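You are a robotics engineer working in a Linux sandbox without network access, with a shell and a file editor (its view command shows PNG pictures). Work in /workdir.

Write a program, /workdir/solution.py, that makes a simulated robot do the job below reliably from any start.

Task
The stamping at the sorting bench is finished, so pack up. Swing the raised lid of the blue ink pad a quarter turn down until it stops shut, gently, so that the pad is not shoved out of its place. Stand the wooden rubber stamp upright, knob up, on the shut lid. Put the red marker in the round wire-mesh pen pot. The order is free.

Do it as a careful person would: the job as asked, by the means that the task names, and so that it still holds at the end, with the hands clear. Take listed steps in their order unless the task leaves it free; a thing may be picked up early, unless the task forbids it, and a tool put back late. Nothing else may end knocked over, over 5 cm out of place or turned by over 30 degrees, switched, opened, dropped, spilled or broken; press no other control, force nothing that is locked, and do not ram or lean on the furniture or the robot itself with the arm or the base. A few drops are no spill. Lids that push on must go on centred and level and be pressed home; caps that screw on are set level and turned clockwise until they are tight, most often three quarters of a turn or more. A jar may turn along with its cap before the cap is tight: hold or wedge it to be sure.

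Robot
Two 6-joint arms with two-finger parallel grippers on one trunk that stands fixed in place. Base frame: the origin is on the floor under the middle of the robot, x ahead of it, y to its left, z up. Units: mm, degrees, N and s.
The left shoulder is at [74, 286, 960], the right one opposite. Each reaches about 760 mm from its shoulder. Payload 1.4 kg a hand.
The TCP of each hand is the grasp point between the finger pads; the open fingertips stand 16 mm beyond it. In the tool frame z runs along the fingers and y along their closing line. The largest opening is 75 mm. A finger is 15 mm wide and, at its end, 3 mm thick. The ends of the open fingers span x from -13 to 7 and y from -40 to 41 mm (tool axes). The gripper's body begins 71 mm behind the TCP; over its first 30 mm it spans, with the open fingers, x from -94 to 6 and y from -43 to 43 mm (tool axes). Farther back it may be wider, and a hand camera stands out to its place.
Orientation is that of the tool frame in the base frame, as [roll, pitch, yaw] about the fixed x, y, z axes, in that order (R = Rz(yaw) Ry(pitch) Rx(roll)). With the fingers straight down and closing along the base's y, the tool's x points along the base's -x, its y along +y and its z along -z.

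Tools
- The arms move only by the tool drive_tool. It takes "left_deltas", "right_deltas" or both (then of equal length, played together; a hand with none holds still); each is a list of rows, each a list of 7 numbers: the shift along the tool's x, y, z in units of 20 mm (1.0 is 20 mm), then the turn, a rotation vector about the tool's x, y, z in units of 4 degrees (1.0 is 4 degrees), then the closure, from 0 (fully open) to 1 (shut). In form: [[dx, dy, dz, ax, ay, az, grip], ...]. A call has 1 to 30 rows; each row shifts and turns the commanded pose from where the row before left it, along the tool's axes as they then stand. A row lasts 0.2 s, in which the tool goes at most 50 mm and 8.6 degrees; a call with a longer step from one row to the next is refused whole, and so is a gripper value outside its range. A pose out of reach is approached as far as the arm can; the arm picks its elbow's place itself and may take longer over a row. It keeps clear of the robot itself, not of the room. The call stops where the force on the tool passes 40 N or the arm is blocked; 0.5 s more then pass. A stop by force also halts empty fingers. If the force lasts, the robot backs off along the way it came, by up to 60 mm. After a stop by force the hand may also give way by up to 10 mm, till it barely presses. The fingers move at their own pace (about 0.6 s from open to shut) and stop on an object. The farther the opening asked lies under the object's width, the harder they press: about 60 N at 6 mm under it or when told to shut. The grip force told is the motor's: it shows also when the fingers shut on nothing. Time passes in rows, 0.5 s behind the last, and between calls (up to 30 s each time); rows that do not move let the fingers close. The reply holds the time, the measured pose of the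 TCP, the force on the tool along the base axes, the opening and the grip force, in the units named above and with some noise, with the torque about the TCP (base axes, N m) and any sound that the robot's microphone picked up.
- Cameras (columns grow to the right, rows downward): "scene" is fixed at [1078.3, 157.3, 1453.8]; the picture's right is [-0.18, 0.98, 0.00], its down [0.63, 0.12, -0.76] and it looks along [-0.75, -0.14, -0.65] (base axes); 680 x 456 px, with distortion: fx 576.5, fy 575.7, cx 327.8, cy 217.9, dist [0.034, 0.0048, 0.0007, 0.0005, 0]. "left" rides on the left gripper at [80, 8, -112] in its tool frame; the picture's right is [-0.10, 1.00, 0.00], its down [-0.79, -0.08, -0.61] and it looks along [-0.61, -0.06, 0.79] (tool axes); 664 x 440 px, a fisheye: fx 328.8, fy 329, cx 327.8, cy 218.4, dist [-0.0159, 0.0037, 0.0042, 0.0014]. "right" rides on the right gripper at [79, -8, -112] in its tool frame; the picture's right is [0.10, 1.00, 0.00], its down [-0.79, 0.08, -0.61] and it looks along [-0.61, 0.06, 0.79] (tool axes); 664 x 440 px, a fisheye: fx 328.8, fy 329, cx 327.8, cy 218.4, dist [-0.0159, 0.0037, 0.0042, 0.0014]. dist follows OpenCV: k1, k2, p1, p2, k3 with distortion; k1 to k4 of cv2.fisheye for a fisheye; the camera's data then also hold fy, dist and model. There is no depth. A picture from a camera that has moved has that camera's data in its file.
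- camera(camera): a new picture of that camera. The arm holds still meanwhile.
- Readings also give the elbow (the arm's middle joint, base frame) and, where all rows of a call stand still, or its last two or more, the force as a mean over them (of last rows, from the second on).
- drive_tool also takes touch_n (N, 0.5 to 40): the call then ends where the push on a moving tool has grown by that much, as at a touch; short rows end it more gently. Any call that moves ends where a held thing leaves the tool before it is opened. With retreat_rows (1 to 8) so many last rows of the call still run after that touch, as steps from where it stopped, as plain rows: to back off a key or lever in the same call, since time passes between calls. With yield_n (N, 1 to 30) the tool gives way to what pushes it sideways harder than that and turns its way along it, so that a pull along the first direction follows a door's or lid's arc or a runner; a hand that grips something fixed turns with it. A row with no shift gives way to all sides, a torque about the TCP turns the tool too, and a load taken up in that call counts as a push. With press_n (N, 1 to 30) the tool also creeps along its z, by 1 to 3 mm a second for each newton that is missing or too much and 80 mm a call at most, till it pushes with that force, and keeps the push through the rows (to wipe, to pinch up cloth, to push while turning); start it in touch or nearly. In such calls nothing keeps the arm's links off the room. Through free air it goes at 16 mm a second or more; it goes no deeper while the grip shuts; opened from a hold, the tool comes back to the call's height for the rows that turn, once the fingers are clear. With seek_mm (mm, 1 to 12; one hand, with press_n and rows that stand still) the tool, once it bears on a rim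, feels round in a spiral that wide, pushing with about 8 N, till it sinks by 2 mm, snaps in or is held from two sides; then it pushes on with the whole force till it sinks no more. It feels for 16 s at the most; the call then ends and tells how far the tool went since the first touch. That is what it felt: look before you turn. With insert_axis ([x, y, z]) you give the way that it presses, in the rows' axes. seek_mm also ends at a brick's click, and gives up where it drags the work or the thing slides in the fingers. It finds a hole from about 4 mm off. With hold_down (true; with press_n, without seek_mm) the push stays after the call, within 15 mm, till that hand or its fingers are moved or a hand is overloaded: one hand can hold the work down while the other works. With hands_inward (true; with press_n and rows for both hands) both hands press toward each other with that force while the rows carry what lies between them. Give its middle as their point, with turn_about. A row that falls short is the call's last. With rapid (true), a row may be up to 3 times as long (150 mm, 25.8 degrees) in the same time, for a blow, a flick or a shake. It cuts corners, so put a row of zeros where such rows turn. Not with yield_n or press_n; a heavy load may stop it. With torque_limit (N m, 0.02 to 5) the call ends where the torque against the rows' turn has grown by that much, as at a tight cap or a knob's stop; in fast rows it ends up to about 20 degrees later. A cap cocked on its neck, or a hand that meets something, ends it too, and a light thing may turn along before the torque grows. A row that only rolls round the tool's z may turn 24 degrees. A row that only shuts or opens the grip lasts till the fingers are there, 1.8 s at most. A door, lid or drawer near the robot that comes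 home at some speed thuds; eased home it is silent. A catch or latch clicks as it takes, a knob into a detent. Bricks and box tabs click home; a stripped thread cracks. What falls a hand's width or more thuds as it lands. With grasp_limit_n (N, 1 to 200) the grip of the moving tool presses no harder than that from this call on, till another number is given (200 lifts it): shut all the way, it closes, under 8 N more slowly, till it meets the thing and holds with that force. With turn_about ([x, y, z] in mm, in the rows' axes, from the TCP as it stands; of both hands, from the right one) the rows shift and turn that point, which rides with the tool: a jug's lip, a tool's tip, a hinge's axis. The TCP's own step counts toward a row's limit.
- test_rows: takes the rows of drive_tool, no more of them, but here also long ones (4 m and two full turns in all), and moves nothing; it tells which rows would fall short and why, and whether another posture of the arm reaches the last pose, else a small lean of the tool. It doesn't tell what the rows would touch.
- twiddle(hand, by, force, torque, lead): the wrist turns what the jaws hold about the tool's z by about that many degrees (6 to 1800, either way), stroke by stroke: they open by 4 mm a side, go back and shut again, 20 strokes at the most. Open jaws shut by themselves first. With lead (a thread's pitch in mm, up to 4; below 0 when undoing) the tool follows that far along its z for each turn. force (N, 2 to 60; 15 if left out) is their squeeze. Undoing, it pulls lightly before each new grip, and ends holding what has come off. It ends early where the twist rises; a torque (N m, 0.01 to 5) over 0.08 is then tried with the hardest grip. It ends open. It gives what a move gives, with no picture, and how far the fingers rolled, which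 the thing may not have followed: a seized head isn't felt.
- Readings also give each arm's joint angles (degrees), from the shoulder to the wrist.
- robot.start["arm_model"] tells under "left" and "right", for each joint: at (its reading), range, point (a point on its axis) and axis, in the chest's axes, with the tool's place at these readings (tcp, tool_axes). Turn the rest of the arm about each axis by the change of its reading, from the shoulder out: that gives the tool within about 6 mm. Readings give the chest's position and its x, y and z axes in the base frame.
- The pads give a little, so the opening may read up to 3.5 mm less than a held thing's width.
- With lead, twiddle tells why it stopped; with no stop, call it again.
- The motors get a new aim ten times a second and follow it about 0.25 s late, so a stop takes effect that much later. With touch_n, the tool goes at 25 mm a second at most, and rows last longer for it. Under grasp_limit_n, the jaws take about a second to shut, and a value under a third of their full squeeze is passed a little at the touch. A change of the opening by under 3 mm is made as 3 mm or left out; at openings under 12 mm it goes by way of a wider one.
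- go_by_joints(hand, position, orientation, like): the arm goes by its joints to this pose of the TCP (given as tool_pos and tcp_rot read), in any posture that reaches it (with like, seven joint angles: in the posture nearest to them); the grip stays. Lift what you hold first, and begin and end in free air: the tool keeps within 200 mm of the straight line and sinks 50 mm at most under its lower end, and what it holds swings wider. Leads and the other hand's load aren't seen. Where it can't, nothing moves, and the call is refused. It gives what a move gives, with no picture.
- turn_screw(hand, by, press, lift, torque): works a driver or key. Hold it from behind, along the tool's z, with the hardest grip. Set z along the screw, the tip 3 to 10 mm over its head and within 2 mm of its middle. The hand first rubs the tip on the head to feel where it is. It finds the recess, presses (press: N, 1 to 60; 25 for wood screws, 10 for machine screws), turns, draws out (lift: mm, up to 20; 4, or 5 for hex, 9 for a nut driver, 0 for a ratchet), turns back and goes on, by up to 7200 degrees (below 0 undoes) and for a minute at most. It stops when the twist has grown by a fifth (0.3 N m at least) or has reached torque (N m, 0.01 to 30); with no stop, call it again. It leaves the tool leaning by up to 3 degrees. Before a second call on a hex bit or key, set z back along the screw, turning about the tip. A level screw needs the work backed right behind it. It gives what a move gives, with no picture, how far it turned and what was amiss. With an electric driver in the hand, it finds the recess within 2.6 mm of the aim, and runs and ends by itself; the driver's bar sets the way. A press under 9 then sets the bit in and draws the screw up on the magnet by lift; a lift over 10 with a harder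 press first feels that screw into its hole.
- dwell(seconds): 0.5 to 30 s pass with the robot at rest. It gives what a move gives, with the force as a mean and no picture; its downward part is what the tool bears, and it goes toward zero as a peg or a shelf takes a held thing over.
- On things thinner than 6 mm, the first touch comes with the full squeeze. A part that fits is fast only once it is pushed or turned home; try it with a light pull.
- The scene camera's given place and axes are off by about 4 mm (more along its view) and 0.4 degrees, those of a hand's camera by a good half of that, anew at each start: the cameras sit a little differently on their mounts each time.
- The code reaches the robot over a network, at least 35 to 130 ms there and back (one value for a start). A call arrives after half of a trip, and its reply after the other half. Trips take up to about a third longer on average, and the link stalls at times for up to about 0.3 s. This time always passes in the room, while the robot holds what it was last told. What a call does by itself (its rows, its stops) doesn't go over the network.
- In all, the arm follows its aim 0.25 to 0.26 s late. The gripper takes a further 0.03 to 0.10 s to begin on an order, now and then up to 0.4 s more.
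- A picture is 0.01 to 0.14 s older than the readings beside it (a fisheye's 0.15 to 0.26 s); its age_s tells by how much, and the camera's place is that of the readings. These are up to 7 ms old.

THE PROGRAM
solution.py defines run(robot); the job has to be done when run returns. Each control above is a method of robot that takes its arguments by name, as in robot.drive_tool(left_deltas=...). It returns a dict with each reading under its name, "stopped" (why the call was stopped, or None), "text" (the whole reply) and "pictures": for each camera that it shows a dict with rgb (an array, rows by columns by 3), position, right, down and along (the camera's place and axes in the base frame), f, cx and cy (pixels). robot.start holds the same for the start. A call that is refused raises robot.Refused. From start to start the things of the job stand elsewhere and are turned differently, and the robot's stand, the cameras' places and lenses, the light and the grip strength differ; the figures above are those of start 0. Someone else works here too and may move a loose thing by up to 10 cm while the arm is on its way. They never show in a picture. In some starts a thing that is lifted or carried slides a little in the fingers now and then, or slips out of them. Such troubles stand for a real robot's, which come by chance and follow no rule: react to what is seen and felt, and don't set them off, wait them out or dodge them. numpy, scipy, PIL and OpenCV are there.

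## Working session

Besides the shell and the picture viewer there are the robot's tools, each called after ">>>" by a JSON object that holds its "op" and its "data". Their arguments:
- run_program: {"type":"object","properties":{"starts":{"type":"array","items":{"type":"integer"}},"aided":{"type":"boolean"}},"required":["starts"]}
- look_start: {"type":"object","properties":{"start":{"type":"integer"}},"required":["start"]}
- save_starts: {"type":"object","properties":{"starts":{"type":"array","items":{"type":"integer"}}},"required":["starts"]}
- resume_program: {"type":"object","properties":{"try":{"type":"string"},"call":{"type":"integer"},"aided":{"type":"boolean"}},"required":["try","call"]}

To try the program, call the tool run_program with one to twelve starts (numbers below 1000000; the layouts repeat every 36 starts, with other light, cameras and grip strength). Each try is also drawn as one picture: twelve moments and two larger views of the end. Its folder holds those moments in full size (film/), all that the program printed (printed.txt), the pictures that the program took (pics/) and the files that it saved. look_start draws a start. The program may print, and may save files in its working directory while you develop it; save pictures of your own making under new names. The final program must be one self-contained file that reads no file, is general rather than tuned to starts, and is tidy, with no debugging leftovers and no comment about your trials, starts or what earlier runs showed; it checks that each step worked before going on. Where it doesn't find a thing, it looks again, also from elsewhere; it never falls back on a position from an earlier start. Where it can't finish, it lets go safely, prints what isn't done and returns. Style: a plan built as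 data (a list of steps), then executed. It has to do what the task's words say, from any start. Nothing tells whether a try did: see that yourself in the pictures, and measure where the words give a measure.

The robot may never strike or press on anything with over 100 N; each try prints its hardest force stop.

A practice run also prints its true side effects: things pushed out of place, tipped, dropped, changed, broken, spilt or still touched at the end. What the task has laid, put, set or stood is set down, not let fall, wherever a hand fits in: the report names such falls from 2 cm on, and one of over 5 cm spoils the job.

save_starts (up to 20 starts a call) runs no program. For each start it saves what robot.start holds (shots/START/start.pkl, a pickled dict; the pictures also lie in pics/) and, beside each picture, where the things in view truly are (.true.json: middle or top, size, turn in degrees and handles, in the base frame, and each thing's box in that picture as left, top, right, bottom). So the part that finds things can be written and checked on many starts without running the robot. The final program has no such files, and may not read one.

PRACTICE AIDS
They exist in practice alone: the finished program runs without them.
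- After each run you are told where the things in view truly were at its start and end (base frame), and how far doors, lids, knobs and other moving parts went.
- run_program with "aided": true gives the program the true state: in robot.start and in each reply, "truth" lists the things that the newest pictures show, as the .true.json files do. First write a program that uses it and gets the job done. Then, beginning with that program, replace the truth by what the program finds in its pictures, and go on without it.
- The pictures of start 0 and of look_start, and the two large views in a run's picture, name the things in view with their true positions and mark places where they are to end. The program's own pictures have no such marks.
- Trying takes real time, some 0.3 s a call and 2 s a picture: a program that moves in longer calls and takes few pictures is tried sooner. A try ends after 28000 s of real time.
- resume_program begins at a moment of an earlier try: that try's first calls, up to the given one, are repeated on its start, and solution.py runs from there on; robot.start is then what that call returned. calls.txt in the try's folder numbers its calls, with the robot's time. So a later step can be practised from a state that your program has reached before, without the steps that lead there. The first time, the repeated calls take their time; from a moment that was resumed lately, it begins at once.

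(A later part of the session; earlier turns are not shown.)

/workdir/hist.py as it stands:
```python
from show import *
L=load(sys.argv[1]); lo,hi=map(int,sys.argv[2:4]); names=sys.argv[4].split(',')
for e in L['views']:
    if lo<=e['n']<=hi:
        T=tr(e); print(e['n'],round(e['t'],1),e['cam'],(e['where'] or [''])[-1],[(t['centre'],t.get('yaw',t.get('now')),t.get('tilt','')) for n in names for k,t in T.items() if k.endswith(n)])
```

```bash
cd /workdir; python3 hist.py 087:2100 30 110 marker,pot | cut -c1-150; python3 show.py 087:2100 moves 55 100
```

```text
32 86.0 scene glance [([565.0, 5.0, 727.0], -90.0, 90), ([483.0, 85.0, 769.0], 11.0, 0)]
33 86.0 left look [([565.0, 5.0, 727.0], -90.0, 90), ([483.0, 85.0, 769.0], 11.0, 0)]
36 92.5 scene glance [([565.0, 5.0, 727.0], -90.0, 90), ([483.0, 85.0, 769.0], 11.0, 0)]
37 92.5 left confirm [([565.0, 5.0, 727.0], -90.0, 90), ([483.0, 85.0, 769.0], 11.0, 0)]
44 100.2 scene glance [([565.0, 5.0, 727.0], -90.0, 90), ([483.0, 85.0, 769.0], 11.0, 0)]
45 100.2 left confirm [([565.0, 5.0, 727.0], -90.0, 90), ([483.0, 85.0, 769.0], 11.0, 0)]
60 115.3 scene glance [([565.0, 5.0, 727.0], -90.0, 90), ([483.0, 85.0, 769.0], 11.0, 0)]
61 115.3 left confirm [([565.0, 5.0, 727.0], -90.0, 90), ([483.0, 85.0, 769.0], 11.0, 0)]
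64 122.2 scene glance [([558.0, 14.0, 770.0], -91.0, 91), ([482.0, 86.0, 769.0], 10.0, 0)]
67 133.6 scene glance [([388.0, 179.0, 913.0], 93.0, 168), ([382.0, 159.0, 769.0], 30.0, 0)]
68 133.6 left look [([388.0, 180.0, 913.0], 93.0, 168), ([382.0, 159.0, 769.0], 30.0, 0)]
69 133.6 scene glance [([388.0, 180.0, 913.0], 93.0, 168), ([382.0, 159.0, 769.0], 30.0, 0)]
71 139.8 scene glance [([499.0, 121.0, 927.0], 107.0, 165), ([382.0, 159.0, 769.0], 30.0, 0)]
72 139.8 left look [([499.0, 121.0, 927.0], 107.0, 165), ([382.0, 159.0, 769.0], 30.0, 0)]
74 144.7 scene glance [([383.0, 166.0, 932.0], 93.0, 179), ([382.0, 159.0, 769.0], 30.0, 0)]
75 144.7 left confirm [([383.0, 166.0, 932.0], 93.0, 179), ([382.0, 159.0, 769.0], 30.0, 0)]
94 164.2 scene glance [([390.0, 164.0, 833.0], 90.0, 176), ([387.0, 159.0, 769.0], 29.0, 0)]
95 164.2 left confirm [([390.0, 164.0, 833.0], 90.0, 176), ([387.0, 159.0, 769.0], 29.0, 0)]
102 181.1 scene glance [([374.0, 148.0, 803.0], 143.0, 147), ([391.0, 156.0, 769.0], 33.0, 0)]
103 181.1 left look [([374.0, 148.0, 803.0], 143.0, 147), ([391.0, 156.0, 769.0], 33.0, 0)]
104 181.1 scene glance [([374.0, 148.0, 803.0], 143.0, 147), ([391.0, 156.0, 769.0], 33.0, 0)]
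108 198.2 scene glance [([374.0, 148.0, 803.0], 143.0, 147), ([391.0, 156.0, 769.0], 33.0, 0)]
109 198.2 right look [([374.0, 148.0, 803.0], 143.0, 147), ([391.0, 156.0, 769.0], 33.0, 0)]
55 111.7 l 1 approach/lower/lower [555.7, 6.4, 740.1] lag [1.2, -1.8, 9.5] 1.0 F [-2, 1, 3] w 44.0  
56 112.5 l 1 approach/lower/lower [555.8, 6.6, 739.8] lag [1.4, -1.5, 12.2] 0.9 F [-8, 6, 4] w 44.0  
57 113.3 l 1 approach/lower/lower [555.9, 6.7, 739.6] lag [1.5, -1.4, 14.9] 1.0 F [-7, 4, 6] w 44.0  
58 114.1 l 1 approach/lower/lower [555.6, 6.4, 739.5] lag [1.2, -1.6, 17.8] 1.0 F [-6, 3, 6] w 44.0  
59 115.3 l 3 approach/lower/lower [556.1, 6.9, 740.6] lag [1.7, -1.1, 4.1] 0.6 F [-4, 3, -1] w 44.0  
62 120.0 l 7 do/pick/grip [556.4, 7.4, 740.4] lag [2.0, -0.6, 3.9] 0.5 F [1, -1, 0] w 13.0  
63 122.2 l 8 attempt/do/pick [550.4, 11.4, 784.1] lag [-3.9, 3.5, -12.4] 1.2 F [-2, 1, -2] w 13.0  
65 130.5 l 30 set_down/face/travel [427.7, 121.7, 902.1] lag [1.0, -1.4, -6.9] 0.6 F [4, -5, -1] w 13.0  
66 133.6 l 12 set_down/face/travel [381.8, 163.9, 928.7] lag [-0.2, 0.4, -5.5] 1.1 F [1, -4, 0] w 13.0  
70 139.8 l 9 set_down/face/travel [496.0, 108.8, 945.8] lag [-1.0, 0.7, 3.0] 0.6 F [-6, 7, 0] w 13.0  
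73 144.7 l 9 deliver/set_down/travel [379.6, 148.7, 948.7] lag [-2.1, 0.2, 0.6] 1.3 F [1, -2, 1] w 13.0  
76 147.5 l 1 set_down/settle/settle [382.6, 148.5, 948.6] lag [-1.9, 0.0, -0.6] 1.1 F [-1, 2, 2] w 13.0  
77 148.5 l 2 set_down/lower/lower [382.7, 147.1, 941.6] lag [-0.8, -0.8, 0.4] 0.9 F [0, 3, 1] w 13.0  
78 149.5 l 2 set_down/lower/lower [382.9, 146.2, 934.4] lag [0.4, -1.9, 1.2] 0.8 F [0, 0, 1] w 13.0  
79 150.5 l 2 set_down/lower/lower [381.5, 148.0, 926.0] lag [0.1, -0.7, 0.7] 0.9 F [1, 1, 2] w 13.0  
80 151.5 l 2 set_down/lower/lower [381.8, 147.3, 917.7] lag [0.8, -1.1, 0.4] 0.9 F [0, -1, 1] w 13.0  
81 152.5 l 2 set_down/lower/lower [380.9, 148.0, 910.5] lag [0.5, -0.4, 1.2] 0.9 F [1, 0, 2] w 13.0  
82 153.5 l 2 set_down/lower/lower [380.7, 147.9, 903.6] lag [0.4, -0.2, 2.3] 0.9 F [-1, 1, 1] w 13.0  
83 154.5 l 2 set_down/lower/lower [381.3, 147.4, 894.4] lag [1.0, -0.5, 1.0] 1.0 F [0, -1, 1] w 13.0  
84 155.5 l 2 set_down/lower/lower [381.0, 147.1, 887.2] lag [1.0, -0.8, 1.8] 1.1 F [0, 1, 2] w 13.0  
85 156.5 l 2 set_down/lower/lower [380.4, 148.1, 879.0] lag [0.6, 0.1, 1.6] 1.1 F [1, 0, 1] w 13.0  
86 157.5 l 2 set_down/lower/lower [379.6, 147.8, 869.9] lag [-0.3, 0.1, 0.4] 0.8 F [0, 2, 2] w 13.0  
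87 158.5 l 2 set_down/lower/lower [380.9, 146.5, 862.0] lag [0.4, -1.0, 0.5] 1.0 F [0, 1, 2] w 13.0  
88 159.6 l 2 set_down/lower/lower [380.5, 146.3, 854.4] lag [0.2, -1.6, 0.9] 0.9 F [0, 1, 2] w 13.0  
89 160.5 l 2 set_down/lower/lower [380.8, 147.3, 846.5] lag [0.4, -1.2, 1.0] 1.2 F [0, 0, 2] w 13.0  
90 161.3 l 1 set_down/lower/lower [381.5, 147.0, 846.8] lag [1.1, -1.6, 6.7] 0.6 F [-1, -3, 2] w 13.0  
91 162.2 l 1 set_down/lower/lower [383.0, 146.6, 846.8] lag [2.6, -1.9, 12.3] 1.3 F [0, 0, 6] w 13.0  
92 162.9 l 1 set_down/lower/lower [384.3, 145.7, 847.2] lag [4.0, -2.8, 18.3] 2.7 F [-2, 1, 8] w 13.0  
93 164.2 l 3 set_down/lower/lower [384.4, 146.3, 848.0] lag [4.1, -2.2, 3.8] 2.2 F [0, -3, -1] w 13.0  
96 167.3 l 3 set_down/let_go/grip [384.0, 146.4, 847.7] lag [3.7, -2.1, 3.5] 2.1 F [0, -2, -1] w 16.0  
97 169.3 l 6 set_down/let_go/grip [383.0, 147.0, 847.3] lag [2.7, -1.5, 3.1] 1.7 F [0, 1, 1] w 36.0  
98 171.3 l 7 deliver/set_down/let_go [348.1, 117.9, 866.0] lag [0.6, 0.2, -0.2] 0.3 F [0, 3, 1] w 36.0  
99 172.8 l 4 deliver/set_down/let_go [347.8, 118.1, 910.5] lag [0.3, 0.4, -5.7] 0.9 F [1, 0, -2] w 36.0  
100 179.7 l 30 check_marker/overlook/travel [327.3, 181.4, 936.5] lag [-1.3, 0.4, -6.0] 1.2 F [-1, 0, -2] w 75.0  
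```

```bash
cd /workdir && ls && wc -l src/*.py && cat src/f_job.py
```

```text
bench.py
bench2.py
bench3.py
build.sh
bview.py
data.py
dev.py
devlog.py
e1.py
e2.py
e3.py
ed.py
edit1.py
edit10.py
edit11.py
edit12.py
edit13.py
edit14.py
edit2.py
edit3.py
edit4.py
edit5.py
edit6.py
edit7.py
edit8.py
edit9.py
exp1.py
exp10.py
exp11.py
exp12.py
exp13.py
exp14.py
exp15.py
exp16.py
exp17.py
exp18.py
exp19.py
exp2.py
exp20.py
exp21.py
exp22.py
exp23.py
exp24.py
exp3.py
exp4.py
exp5.py
exp6.py
exp7.py
exp8.py
exp9.py
f_job_old.py
gal.py
held.py
heldeval.py
heldfit.py
heldpics.py
heldprof.py
heldset.py
heldstat.py
hist.py
kin0.py
lib.py
lib_old.py
mk.sh
mkres.py
pics
rel.py
replay.py
runs
sheet.py
shots
show.py
solution.py
src
src_v1
src_v2
src_v3
src_v4
src_v5
src_v6
src_v7
start0
t2.py
t3.py
t4.py
t5.py
t6.py
t7.py
t_b.py
t_c.py
t_cam.py
t_col.py
t_col2.py
t_drift.py
t_ease.py
t_false.py
t_fing.py
t_forms.py
t_forms2.py
t_forms3.py
t_forms4.py
t_forms5.py
t_forms6.py
t_forms7.py
t_fp.py
t_gaze.py
t_glare.py
t_hand.py
t_held.py
t_inc.py
t_jumps.py
t_k.py
t_lift.py
t_lift2.py
t_low.py
t_lowf.py
t_moved.py
t_os.py
t_pinch.py
t_pinch10.py
t_pinch11.py
t_pinch2.py
t_pinch3.py
t_pinch4.py
t_pinch5.py
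t_pinch6.py
t_pinch7.py
t_pinch8.py
t_pinch9.py
t_plan.py
t_plan2.py
t_plan3.py
t_push2.py
t_scene.py
t_scene2.py
t_shift.py
t_side.py
t_tmp.py
t_tmp2.py
t_two.py
t_two_pass.py
t_van.py
t_wb.py
t_wb2.py
v
  103 src/a_head.py
  206 src/b_shapes.py
  348 src/c_view.py
  257 src/d_arm.py
  346 src/e_plan.py
  496 src/f_job.py
 1756 total


# ---------------------------------------------------------------- the job

class Job:
    def __init__(self, robot):
        self.robot, self.things, self.missed, self.glanced = robot, Things(), {}, {}
        self.forms = {shape.name: [shape] for shape in (OPEN_PAD, POT, MARKER, STAMP)}
        self.arms = [Arm(robot, side) for side in ("left", "right")]
        self.arm, self.pad_place, scene = self.arms[0], None, robot.start["pictures"]["scene"]
        self.gains = {arm.side: Lens(arm.picture, arm.camera).white_balance(PALM_FACE, PALM_TINT) for arm in self.arms}
        self.gains["scene"] = Lens(scene, camera_pose(scene)).white_balance(CROSSBEAM_TOP, CROSSBEAM_TINT)

    # ---- moving about

    def planner(self):
        """For the working arm, which also has to mind the other one unless that is parked."""
        others = [ball for arm in self.arms if arm is not self.arm and not arm.parked for ball in arm.balls()]
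        return Planner(self.arm, self.things, others)

    def travel(self, target, opening=OPEN):
        arm = self.arm
        opening, speed = (arm.opening, 22) if arm.load else (opening, 35)
        if opening < arm.opening:
            arm.grip(opening, 3)
        arm.follow(arm.as_read(self.planner().route(target, max(opening, arm.width))), speed, opening)

    def retire(self, arm):
        self.arm = arm
        self.withdraw()
        self.travel(arm.home, arm.opening)

    def park(self):
        """Both arms go home. Where one is stuck, the other makes room first."""
        for arm in 2 * sorted(self.arms, key=lambda arm: arm is not self.arm):
            if not arm.parked:
                self.do([(Job.retire, arm)])
        if not all(arm.parked for arm in self.arms):
            raise Setback("the hands are not clear of the bench")

    def take_turn(self, arm):
        """Only one arm at a time is over the bench."""
        if not all(other.parked for other in self.arms if other is not arm):
            self.park()
        self.arm = arm

    def choose_arm(self, plan, what):
        """Give the turn to the arm that has the better plan, and tell that plan."""
        *details, arm = cheapest([(*plan(Planner(arm, self.things)), arm) for arm in self.arms], what)
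        self.take_turn(arm)
        return details

    def withdraw(self):
        """Straight up, until hand and load are clear of everything."""
        arm = self.arm
        if arm.pressing:
            arm.relax()
        poses = arm.pose.shifted(np.outer(range(0, 161, 20), Z))
        costs = self.planner().strain(poses, arm.width if arm.load else OPEN, (), arm.load)
        rise = np.argmin(np.maximum(costs + BARRED * (poses.at[:, 2] < BENCH_Z + 120), 4))
        if rise:
            arm.line(poses[rise].shifted(12 * Z), 12)

    def face(self, name, near):
        """Go to where, close to a pose, the hand's camera sees a thing well."""
        self.travel(*cheapest([self.planner().vantage(near, self.things[name])], f"see the {name}"))

    def overlook(self, thing, height, swing=0):
        """Take either empty hand to where it looks down on a thing."""
        plans = []
        for arm, pitch in product(self.arms, (0, 20, 40)):
            axes = hand_axes(heading_of(thing.place - arm.base) + swing, pitch)
            cost, pose = Planner(arm, self.things).vantage(Pose([*thing.place[:2], BENCH_Z + height], axes), thing)
            plans.append((cost + pitch / 30 + 3 * (arm is not self.arm), arm, pose))
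        arm, pose = cheapest(plans, f"see the {thing.shape.name}")
        self.take_turn(arm)
        self.travel(pose)

    # ---- looking

    def view(self, arm=None):
        """A picture from the scene camera or a hand's. The hand's also shows how its load sits."""
        camera = arm.side if arm else "scene"
        picture = self.robot.camera(camera=camera)["pictures"][camera]
        view = View({**picture, "rgb": np.minimum(picture["rgb"] * self.gains[camera], 255)})
        if arm:
            arm.reading = view.camera @ arm.camera.inverse()
            view.mount(arm)
            view.blind = arm.lens(arm.width).blind
            if arm.load:
                arm.load = arm.load._replace(pose=view.find_held(arm.load.shape, arm.pose, arm.load.grasped))
                view.blind = arm.lens(arm.width, arm.load).blind
        for other in self.arms:
            if other is not arm:
                view.hide_balls(other.balls())
        return view

    def glance(self, but=None):
        """Note which things the scene camera plainly sees to have been moved, and tell their names.
        It need not agree with a hand's camera, as long as it agrees with its own earlier sighting."""
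        view, moved = self.view(), []
        for name, old in self.things.items():
            new = name != but and view.find_again(old, [old.shape])
            if not new or new.matches(self.glanced.get(name, old), 15):
                continue
            if np.linalg.norm(new.place - old.place) < 35:
                if new.score > 1:
                    self.glanced[name] = new
            elif view.share_seen(old.shape, old.pose) > 0.7 or view.share_seen(new.shape, new.pose) > 0.9:
                self.things[name] = self.glanced[name] = new
                moved.append(name)
        return moved

    def locate(self, *names):
        """Find the things whose places are not known: by the scene camera where it is sure, else by a search.
        Where a hand has just missed a thing, the search comes first."""
        lost = [name for name in names if self.forms[name] and not (name in self.things and self.things[name].score)]
        if not lost:
            self.glance()
            return
        self.park()
        for name in lost:
            self.things.pop(name, None)
        view = self.view()
        guesses = {name: view.find_any(self.forms[name], 400 * X, 750) for name in lost}
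        sure = {name: found[0] for name, found in guesses.items() if found and found[0].score > 1.2}
        for name, found in sure.items():
            if not (name in self.missed and found.matches(self.missed[name], 40)):
                self.things[name] = self.glanced[name] = found
        for name in lost:
            if name not in self.things:
                self.search(name, guesses[name])
        self.things = Things({**sure, **self.things})

    def search(self, name, guesses):
        """Look from above at the likely places, until two pictures from different sides agree on the thing."""
        places = [*guesses[:1], *filter(None, [self.missed.get(name)]), *self.things.values(), *guesses[1:4]]
        for swing in (0, 35, -35) * 3:
            if not places:
                break
            near = places.pop(0)
            if self.do([(Job.overlook, near, 190, swing)]):
                for found in self.view(self.arm).find_any(self.forms[name], near.place, 260)[:1]:
                    if found.score > 1 and any(found.matches(guess, 35) for guess in guesses):
                        self.things[name] = found
                        return
                    if found.score > 1:
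                        guesses, places = [found, *guesses], [found, *places]

    def look(self, name):
        """Find a thing anew with the working hand's camera, and learn from it how the hand is held."""
        self.glance(but=name)
        old, view = self.things[name], self.view(self.arm)
        new = view.find_again(old, self.forms[name])
        if new is None or new.score < 0.45:
            self.lose(name)
        self.things[name] = new
        if new.shape is not old.shape:
            raise Setback(f"the {name} is not as it was thought to be")
        self.arm.learn(new)
        view.mount(self.arm)
        self.note_neighbours(view, new)
        return view

    def note_neighbours(self, view, thing):
        """Narrow gaps are best judged within one picture."""
        for name, old in self.things.items():
            close = np.linalg.norm(old.place - thing.place) < old.shape.span + thing.shape.span + 20
            if close and old is not thing and view.share_seen(old.shape, old.pose) > 0.7:
                new = view.held_still().find_again(old, [old.shape])
                if new and new.score > 1:
                    self.things[name] = new

    def confirm(self, name):
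        """A further look from where the hand is. The thing may be hidden or hard to make out from there."""
        if moved := self.glance(but=name):
            raise Setback(f"the {moved[0]} has been moved")
        view, old = self.view(self.arm), self.things[name]
        new, in_sight = view.find_again(old, [old.shape]), view.share_seen(old.shape, old.pose) > 0.55
        if new and not new.matches(old):
            self.things[name] = new
            raise Setback(f"the {name} has been moved")
        if in_sight and not new and view.edge_evidence(old.shape, old.pose, 4) < 0.62:
            self.lose(name)
        if in_sight and new and new.score > 0.9 + np.linalg.norm(turn_vector(new.tilt)) / 8:
            self.things[name] = new
            self.arm.learn(new)

    def pad_home(self):
        """The pose that the pad had before it was first handled, in the frame that it has now.
        Both are best taken from the scene camera, whose errors are the same each time."""
        self.park()
        old = self.things[Pad.name]
        new = self.view().find_again(old, [old.shape])
        pose = new.pose if new and new.score > 0.9 and new.matches(old, 60) else old.pose
        self.pad_place = self.pad_place or pose
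        return pose.inverse() @ self.pad_place

    def assume(self, shape):
        self.things[shape.name], self.forms[shape.name] = self.things[shape.name]._replace(shape=shape), [shape]

    def doubt_everything(self):
        self.things.update({name: thing._replace(score=0.0) for name, thing in self.things.items()})

    def lose(self, name):
        """Until it has been looked for, the hand still keeps clear of where it was."""
        self.missed[name] = self.things[name] = self.things[name]._replace(score=0.0)
        raise Setback(f"the {name} is not where it was")

    # ---- handling

    def approach(self, name, grasp, opening):
        """Bring the open fingers round a thing, and see on the way that it stays where it is."""
        arm = self.arm
        self.travel(grasp().shifted(50 * Z), opening)
        self.confirm(name)
        arm.settle(grasp().shifted(27 * Z), 3)
        self.confirm(name)
        if grasp().at[2] - tip_depth(grasp().axes) > BENCH_Z + 5:
            arm.settle(grasp().shifted(14 * Z), 2)
            arm.settle(grasp(), 2)
        elif not -12 < arm.lower(grasp(), 12) < 12:
            raise Setback(f"the fingertips did not find the bench beside the {name}")

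    def raise_lid(self):
        """A lid that has fallen flat open offers nothing to push on, so it is first stood up."""
        self.forms[Pad.name] = PAD_FORMS
        for plan in (Planner.raise_or_slide, Planner.raise_lid):
            if self.things[Pad.name].shape is FLAT_PAD:
                self.lead_pad(partial(plan, home=self.pad_home()))

    def restore_pad(self):
        """A pad that was slid or swivelled for that is put back as it lay."""
        for _ in range(3):
            handled = self.pad_place and self.things[Pad.name].shape is OPEN_PAD
            if not handled or astray(home := self.pad_home()) < IN_PLACE:
                return
            self.attempt([(Job.lead_pad, partial(Planner.move_pad_home, home=home))])

    def lead_pad(self, plan):
        """Pinch the lid and lead it along a planned way.
        The pinch is light, except on a side wall, where the lid would sag about the fingers' closing line."""
        way, _, _ = self.choose_arm(plan, "take hold of the lid")
        arm = self.arm

        def path():
            return self.things[Pad.name].pose @ way

        self.face(Pad.name, path()[0].shifted(100 * Z))
        self.look(Pad.name)
        way, opening, goal = cheapest([plan(self.planner())], "take hold of the lid")
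        self.approach(Pad.name, lambda: path()[0], opening)
        arm.relax()
        arm.shunned.append((arm.pose.axes, 4))
        try:
            arm.grip(0.0, 1, grasp_limit_n=FULL_GRIP if abs(way[0].axes[0, 1]) > 0.7 else 1)
            if not 1 < arm.width < 12:
                raise Setback(f"the grip on the lid is {arm.width} mm wide")
            arm.follow(arm.aim_for(path().shifted(arm.pose.at - path()[0].at)), 8)
            arm.relax()
            self.things[Pad.name] = goal._replace(pose=self.things[Pad.name].pose @ goal.pose)
        finally:
            arm.grip(opening - 10, 1)
            arm.grip(opening - 10, 0, grasp_limit_n=FULL_GRIP)
            arm.line(arm.pose.backed(30), 8)
        self.withdraw()

    def shut_lid(self):
        """Draw the shut fingertips slowly over the hinge from behind the lid, then feel that it lies on the pad."""
        if self.things[Pad.name].shape is not OPEN_PAD:
            return
        stance, = self.choose_arm(Planner.push, "reach the lid")
        arm = self.arm

        def arc():
            return push_path(self.things[Pad.name].pose, stance, np.linspace(PUSH_START, 12, 24))

        self.face(Pad.name, arc()[0].shifted(90 * Z))
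        self.look(Pad.name)
        stance, = cheapest([self.planner().push()], "reach the lid")
        self.face(Pad.name, arc()[0].shifted(55 * Z))
        self.confirm(Pad.name)
        self.travel(arc()[0].shifted(50 * Z), 0.0)
        self.confirm(Pad.name)
        arm.settle(arc()[0], 3)
        self.confirm(Pad.name)
        arm.follow(arm.aim_for(arc()), 5)
        pad = self.things[Pad.name] = self.things[Pad.name]._replace(shape=SHUT_PAD)
        arm.lower(push_path(pad.pose, stance, [0])[0], 6, push=0)
        arm.line(arm.pose.shifted(60 * Z))

    def bring_near(self, errand):
        """Where neither hand can take a thing straight to its goal, first lay it somewhere better."""
        def least_cost(things):
            return min(Planner(arm, things).carry(errand)[0] for arm in self.arms)

        if least_cost(self.things) < BARRED:
            return
        origin = self.things[errand.name]
        goals, entries, cost = on_bench(self.things, origin, self.things[errand.target].place)
        cost += [least_cost(Things({**self.things, errand.name: origin._replace(pose=goal)})) for goal in goals]
        relay = errand._replace(target=BENCH, goals=lambda things: (goals, entries, cost))
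        self.pick(relay)
        self.set_down(relay)
        self.locate(errand.name)

    def pick(self, errand):
        choice, _ = self.choose_arm(partial(Planner.carry, errand=errand), f"take the {errand.name}")
        arm, name = self.arm, errand.name

        def grasp():
            return errand.grasps(self.things[name].pose)[0][choice]

        self.face(name, grasp().shifted(100 * Z))
        self.look(name)
        choice, opening = cheapest([self.planner().carry(errand)], f"take the {name}")
        self.approach(name, grasp, opening)
        held = grasp().inverse() @ self.things[name].pose
        self.confirm(name)
        arm.grip(0.0, 6)
        origin = self.missed[name] = self.things.pop(name)
        self.forms[name] = errand.forms
        if not errand.width[0] < arm.width < errand.width[1]:
            arm.grip(opening, 4)
            raise Setback(f"the grip on the {name} is {arm.width} mm wide")
        arm.load = Load(origin, held, held)
        arm.line(arm.pose.shifted(60 * Z), 10)

    def set_down(self, errand):
        arm, what = self.arm, f"set the {errand.name} down"

        def hand(stage):
            return errand.goals(self.things)[stage][choice] @ arm.load.pose.inverse()

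        self.glance()
        choice, = cheapest([self.planner().set_down(errand, arm.load)], what)
        if errand.target != BENCH:
            self.face(errand.target, hand(ENTRY))
            self.look(errand.target)
            choice, = cheapest([self.planner().set_down(errand, arm.load, as_held=True)], what)
        self.travel(hand(ENTRY))
        if errand.target != BENCH:
            self.confirm(errand.target)
        arm.settle(hand(ENTRY), 4)
        leeway = 32 if errand.target == Pot.name else 18
        if not -leeway < arm.lower(hand(GOAL), leeway) < leeway:
            raise Setback(f"the {errand.name} did not come to rest at the right height")
        if errand.target != BENCH:
            self.confirm(errand.target)
        self.let_go(errand.free)

    def let_go(self, opening):
        arm = self.arm
        arm.load = None
        arm.grip(arm.width + 3, 2)
        arm.grip(opening, 5)
        arm.line(arm.pose.backed(50), 10)
        arm.line(arm.pose.shifted(50 * Z), 20)

    def deliver(self):
        """Try once more to take the load where it belongs."""
        if self.arm.load:
            self.set_down(ERRANDS[self.arm.load.shape.name])

    def put_back(self):
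        """Free the hand: set its load down on the bench, best where it lay."""
        if self.arm.load:
            origin = self.arm.load.origin
            goals = on_bench(self.things, origin, origin.place)
            self.set_down(ERRANDS[origin.shape.name]._replace(target=BENCH, goals=lambda things: goals))

    def put_down_here(self):
        """The last resort to free the hand: straight down until something bears the load."""
        arm = self.arm
        if arm.load:
            try:
                arm.lower(arm.pose.shifted((BENCH_Z - arm.pose.at[2]) * Z), 0)
            finally:
                self.let_go(arm.width + 25)

    # ---- checking

    def check_lid(self):
        """From above, the lid's bright top shows where the felt was. Once shut, it stays so."""
        self.locate(Pad.name)
        self.overlook(self.things[Pad.name], 130)
        self.look(Pad.name)
        pad = self.things[Pad.name]
        if pad.shape is not SHUT_PAD or pad.score < 1.1:
            raise Setback("the lid is not seen to be shut")
        self.assume(SHUT_PAD)

    def require_shut_lid(self):
        if self.things[Pad.name].shape is not SHUT_PAD:
            raise Setback("the lid is not shut")

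    def require_empty_pot(self):
        """The marker may stick out of the pot, until it has been found elsewhere."""
        if Marker.name not in self.things:
            raise Setback("the marker is not on the bench")
        self.assume(POT)

    def check_marker(self):
        """Its red barrel shows in the pot's mouth, and it isn't lying beside the pot. Then it is left alone."""
        for swing in (0, 40, -40) * (Marker.name not in self.things):
            self.assume(FULL_POT)
            self.overlook(self.things[Pot.name], 225, swing)
            view, pot = self.look(Pot.name), self.things[Pot.name]
            if any(lying.score > 1 and not lying.overlaps(pot) for lying in view.find(MARKER, pot.place, 190)):
                break
            if view.area(RED, pot.pose.outer(ring(Pot.RADIUS, Pot.HEIGHT, 10)[0])) > 100:
                self.forms[Marker.name] = []
                return
        raise Setback("the marker is not in the pot")

    def check_stamp(self):
        """It stands upright, well inside the lid's edges."""
        for swing in (0, 40) * (Stamp.name not in self.things):
            pad = self.things[Pad.name]
            self.overlook(Sighting(STAMP_ON_LID, pad.pose @ STAMP_ON_LID.rest), 160, swing)
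            view = self.view(self.arm)
            for stamp in view.find_any([STAMP_ON_LID, *STAMP_TO_LID.forms[1:]], pad.place, 130)[:1]:
                if stamp.shape is STAMP_ON_LID and stamp.score > 1:
                    view.hide_balls(carried(stamp.pose, Stamp.balls))
                    pad = view.find_again(pad, [SHUT_PAD])
                    if pad and np.all(abs(pad.pose.inner(stamp.pose.at)[:2]) < [32, 22]):
                        self.things[Stamp.name], self.things[Pad.name] = stamp, pad
                        return
        raise Setback("the stamp is not standing on the lid")

    # ---- running a list of actions

    def do(self, actions):
        """Whether all actions went through."""
        try:
            for action, *arguments in actions:
                action(self, *arguments)
        except (Setback, self.robot.Refused) as setback:
            print(f"setback: {setback}")
            return False
        return True

    def attempt(self, actions):
        """The same, but after a setback the hand is left empty and clear."""
        if self.do(actions):
            return True
        self.arm.shunned.append((self.arm.pose.axes, 1))
        any(self.do(recovery) for recovery in RECOVERIES)
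        return False

    def try_step(self, step):
        """Only the checks tell whether a step is done."""
        self.attempt(step.actions)
        return self.attempt(step.checks)


# ---------------------------------------------------------------- the plan

Step = namedtuple("Step", "title actions checks")
ROUNDS, TRIES = 3, 3
PLAN = [
    Step("shut the lid of the ink pad",
         actions=[(Job.locate, Pad.name, Pot.name, Marker.name, Stamp.name),
                  (Job.raise_lid,),
                  (Job.restore_pad,),
                  (Job.shut_lid,)],
         checks=[(Job.check_lid,)]),
    Step("put the marker in the pen pot",
         actions=[(Job.locate, Pot.name, Marker.name),
                  (Job.require_empty_pot,),
                  (Job.bring_near, MARKER_TO_POT),
                  (Job.pick, MARKER_TO_POT),
                  (Job.set_down, MARKER_TO_POT)],
         checks=[(Job.check_marker,)]),
    Step("stand the stamp on the shut lid",
         actions=[(Job.locate, Pad.name, Stamp.name),
                  (Job.require_shut_lid,),
                  (Job.bring_near, STAMP_TO_LID),
                  (Job.pick, STAMP_TO_LID),
                  (Job.set_down, STAMP_TO_LID)],
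         checks=[(Job.check_stamp,)]),
]
# After a setback, the first of these that goes through frees the hand.
RECOVERIES = [*2 * [[(Job.withdraw,), (Job.deliver,)]],
              *3 * [[(Job.withdraw,), (Job.put_back,)]],
              [(Job.put_down_here,)]]


def run(robot):
    """A step that fails is taken up afresh after the others, which may have cleared its way."""
    job, undone = Job(robot), PLAN
    for _ in range(ROUNDS):
        undone = [step for step in undone if not any(job.try_step(step) for _ in range(TRIES))]
        job.doubt_everything()
    any(job.attempt([(Job.park,)]) for _ in range(3))
    print(f"Not done: {'; '.join(step.title for step in undone)}." if undone else "All done.")
```

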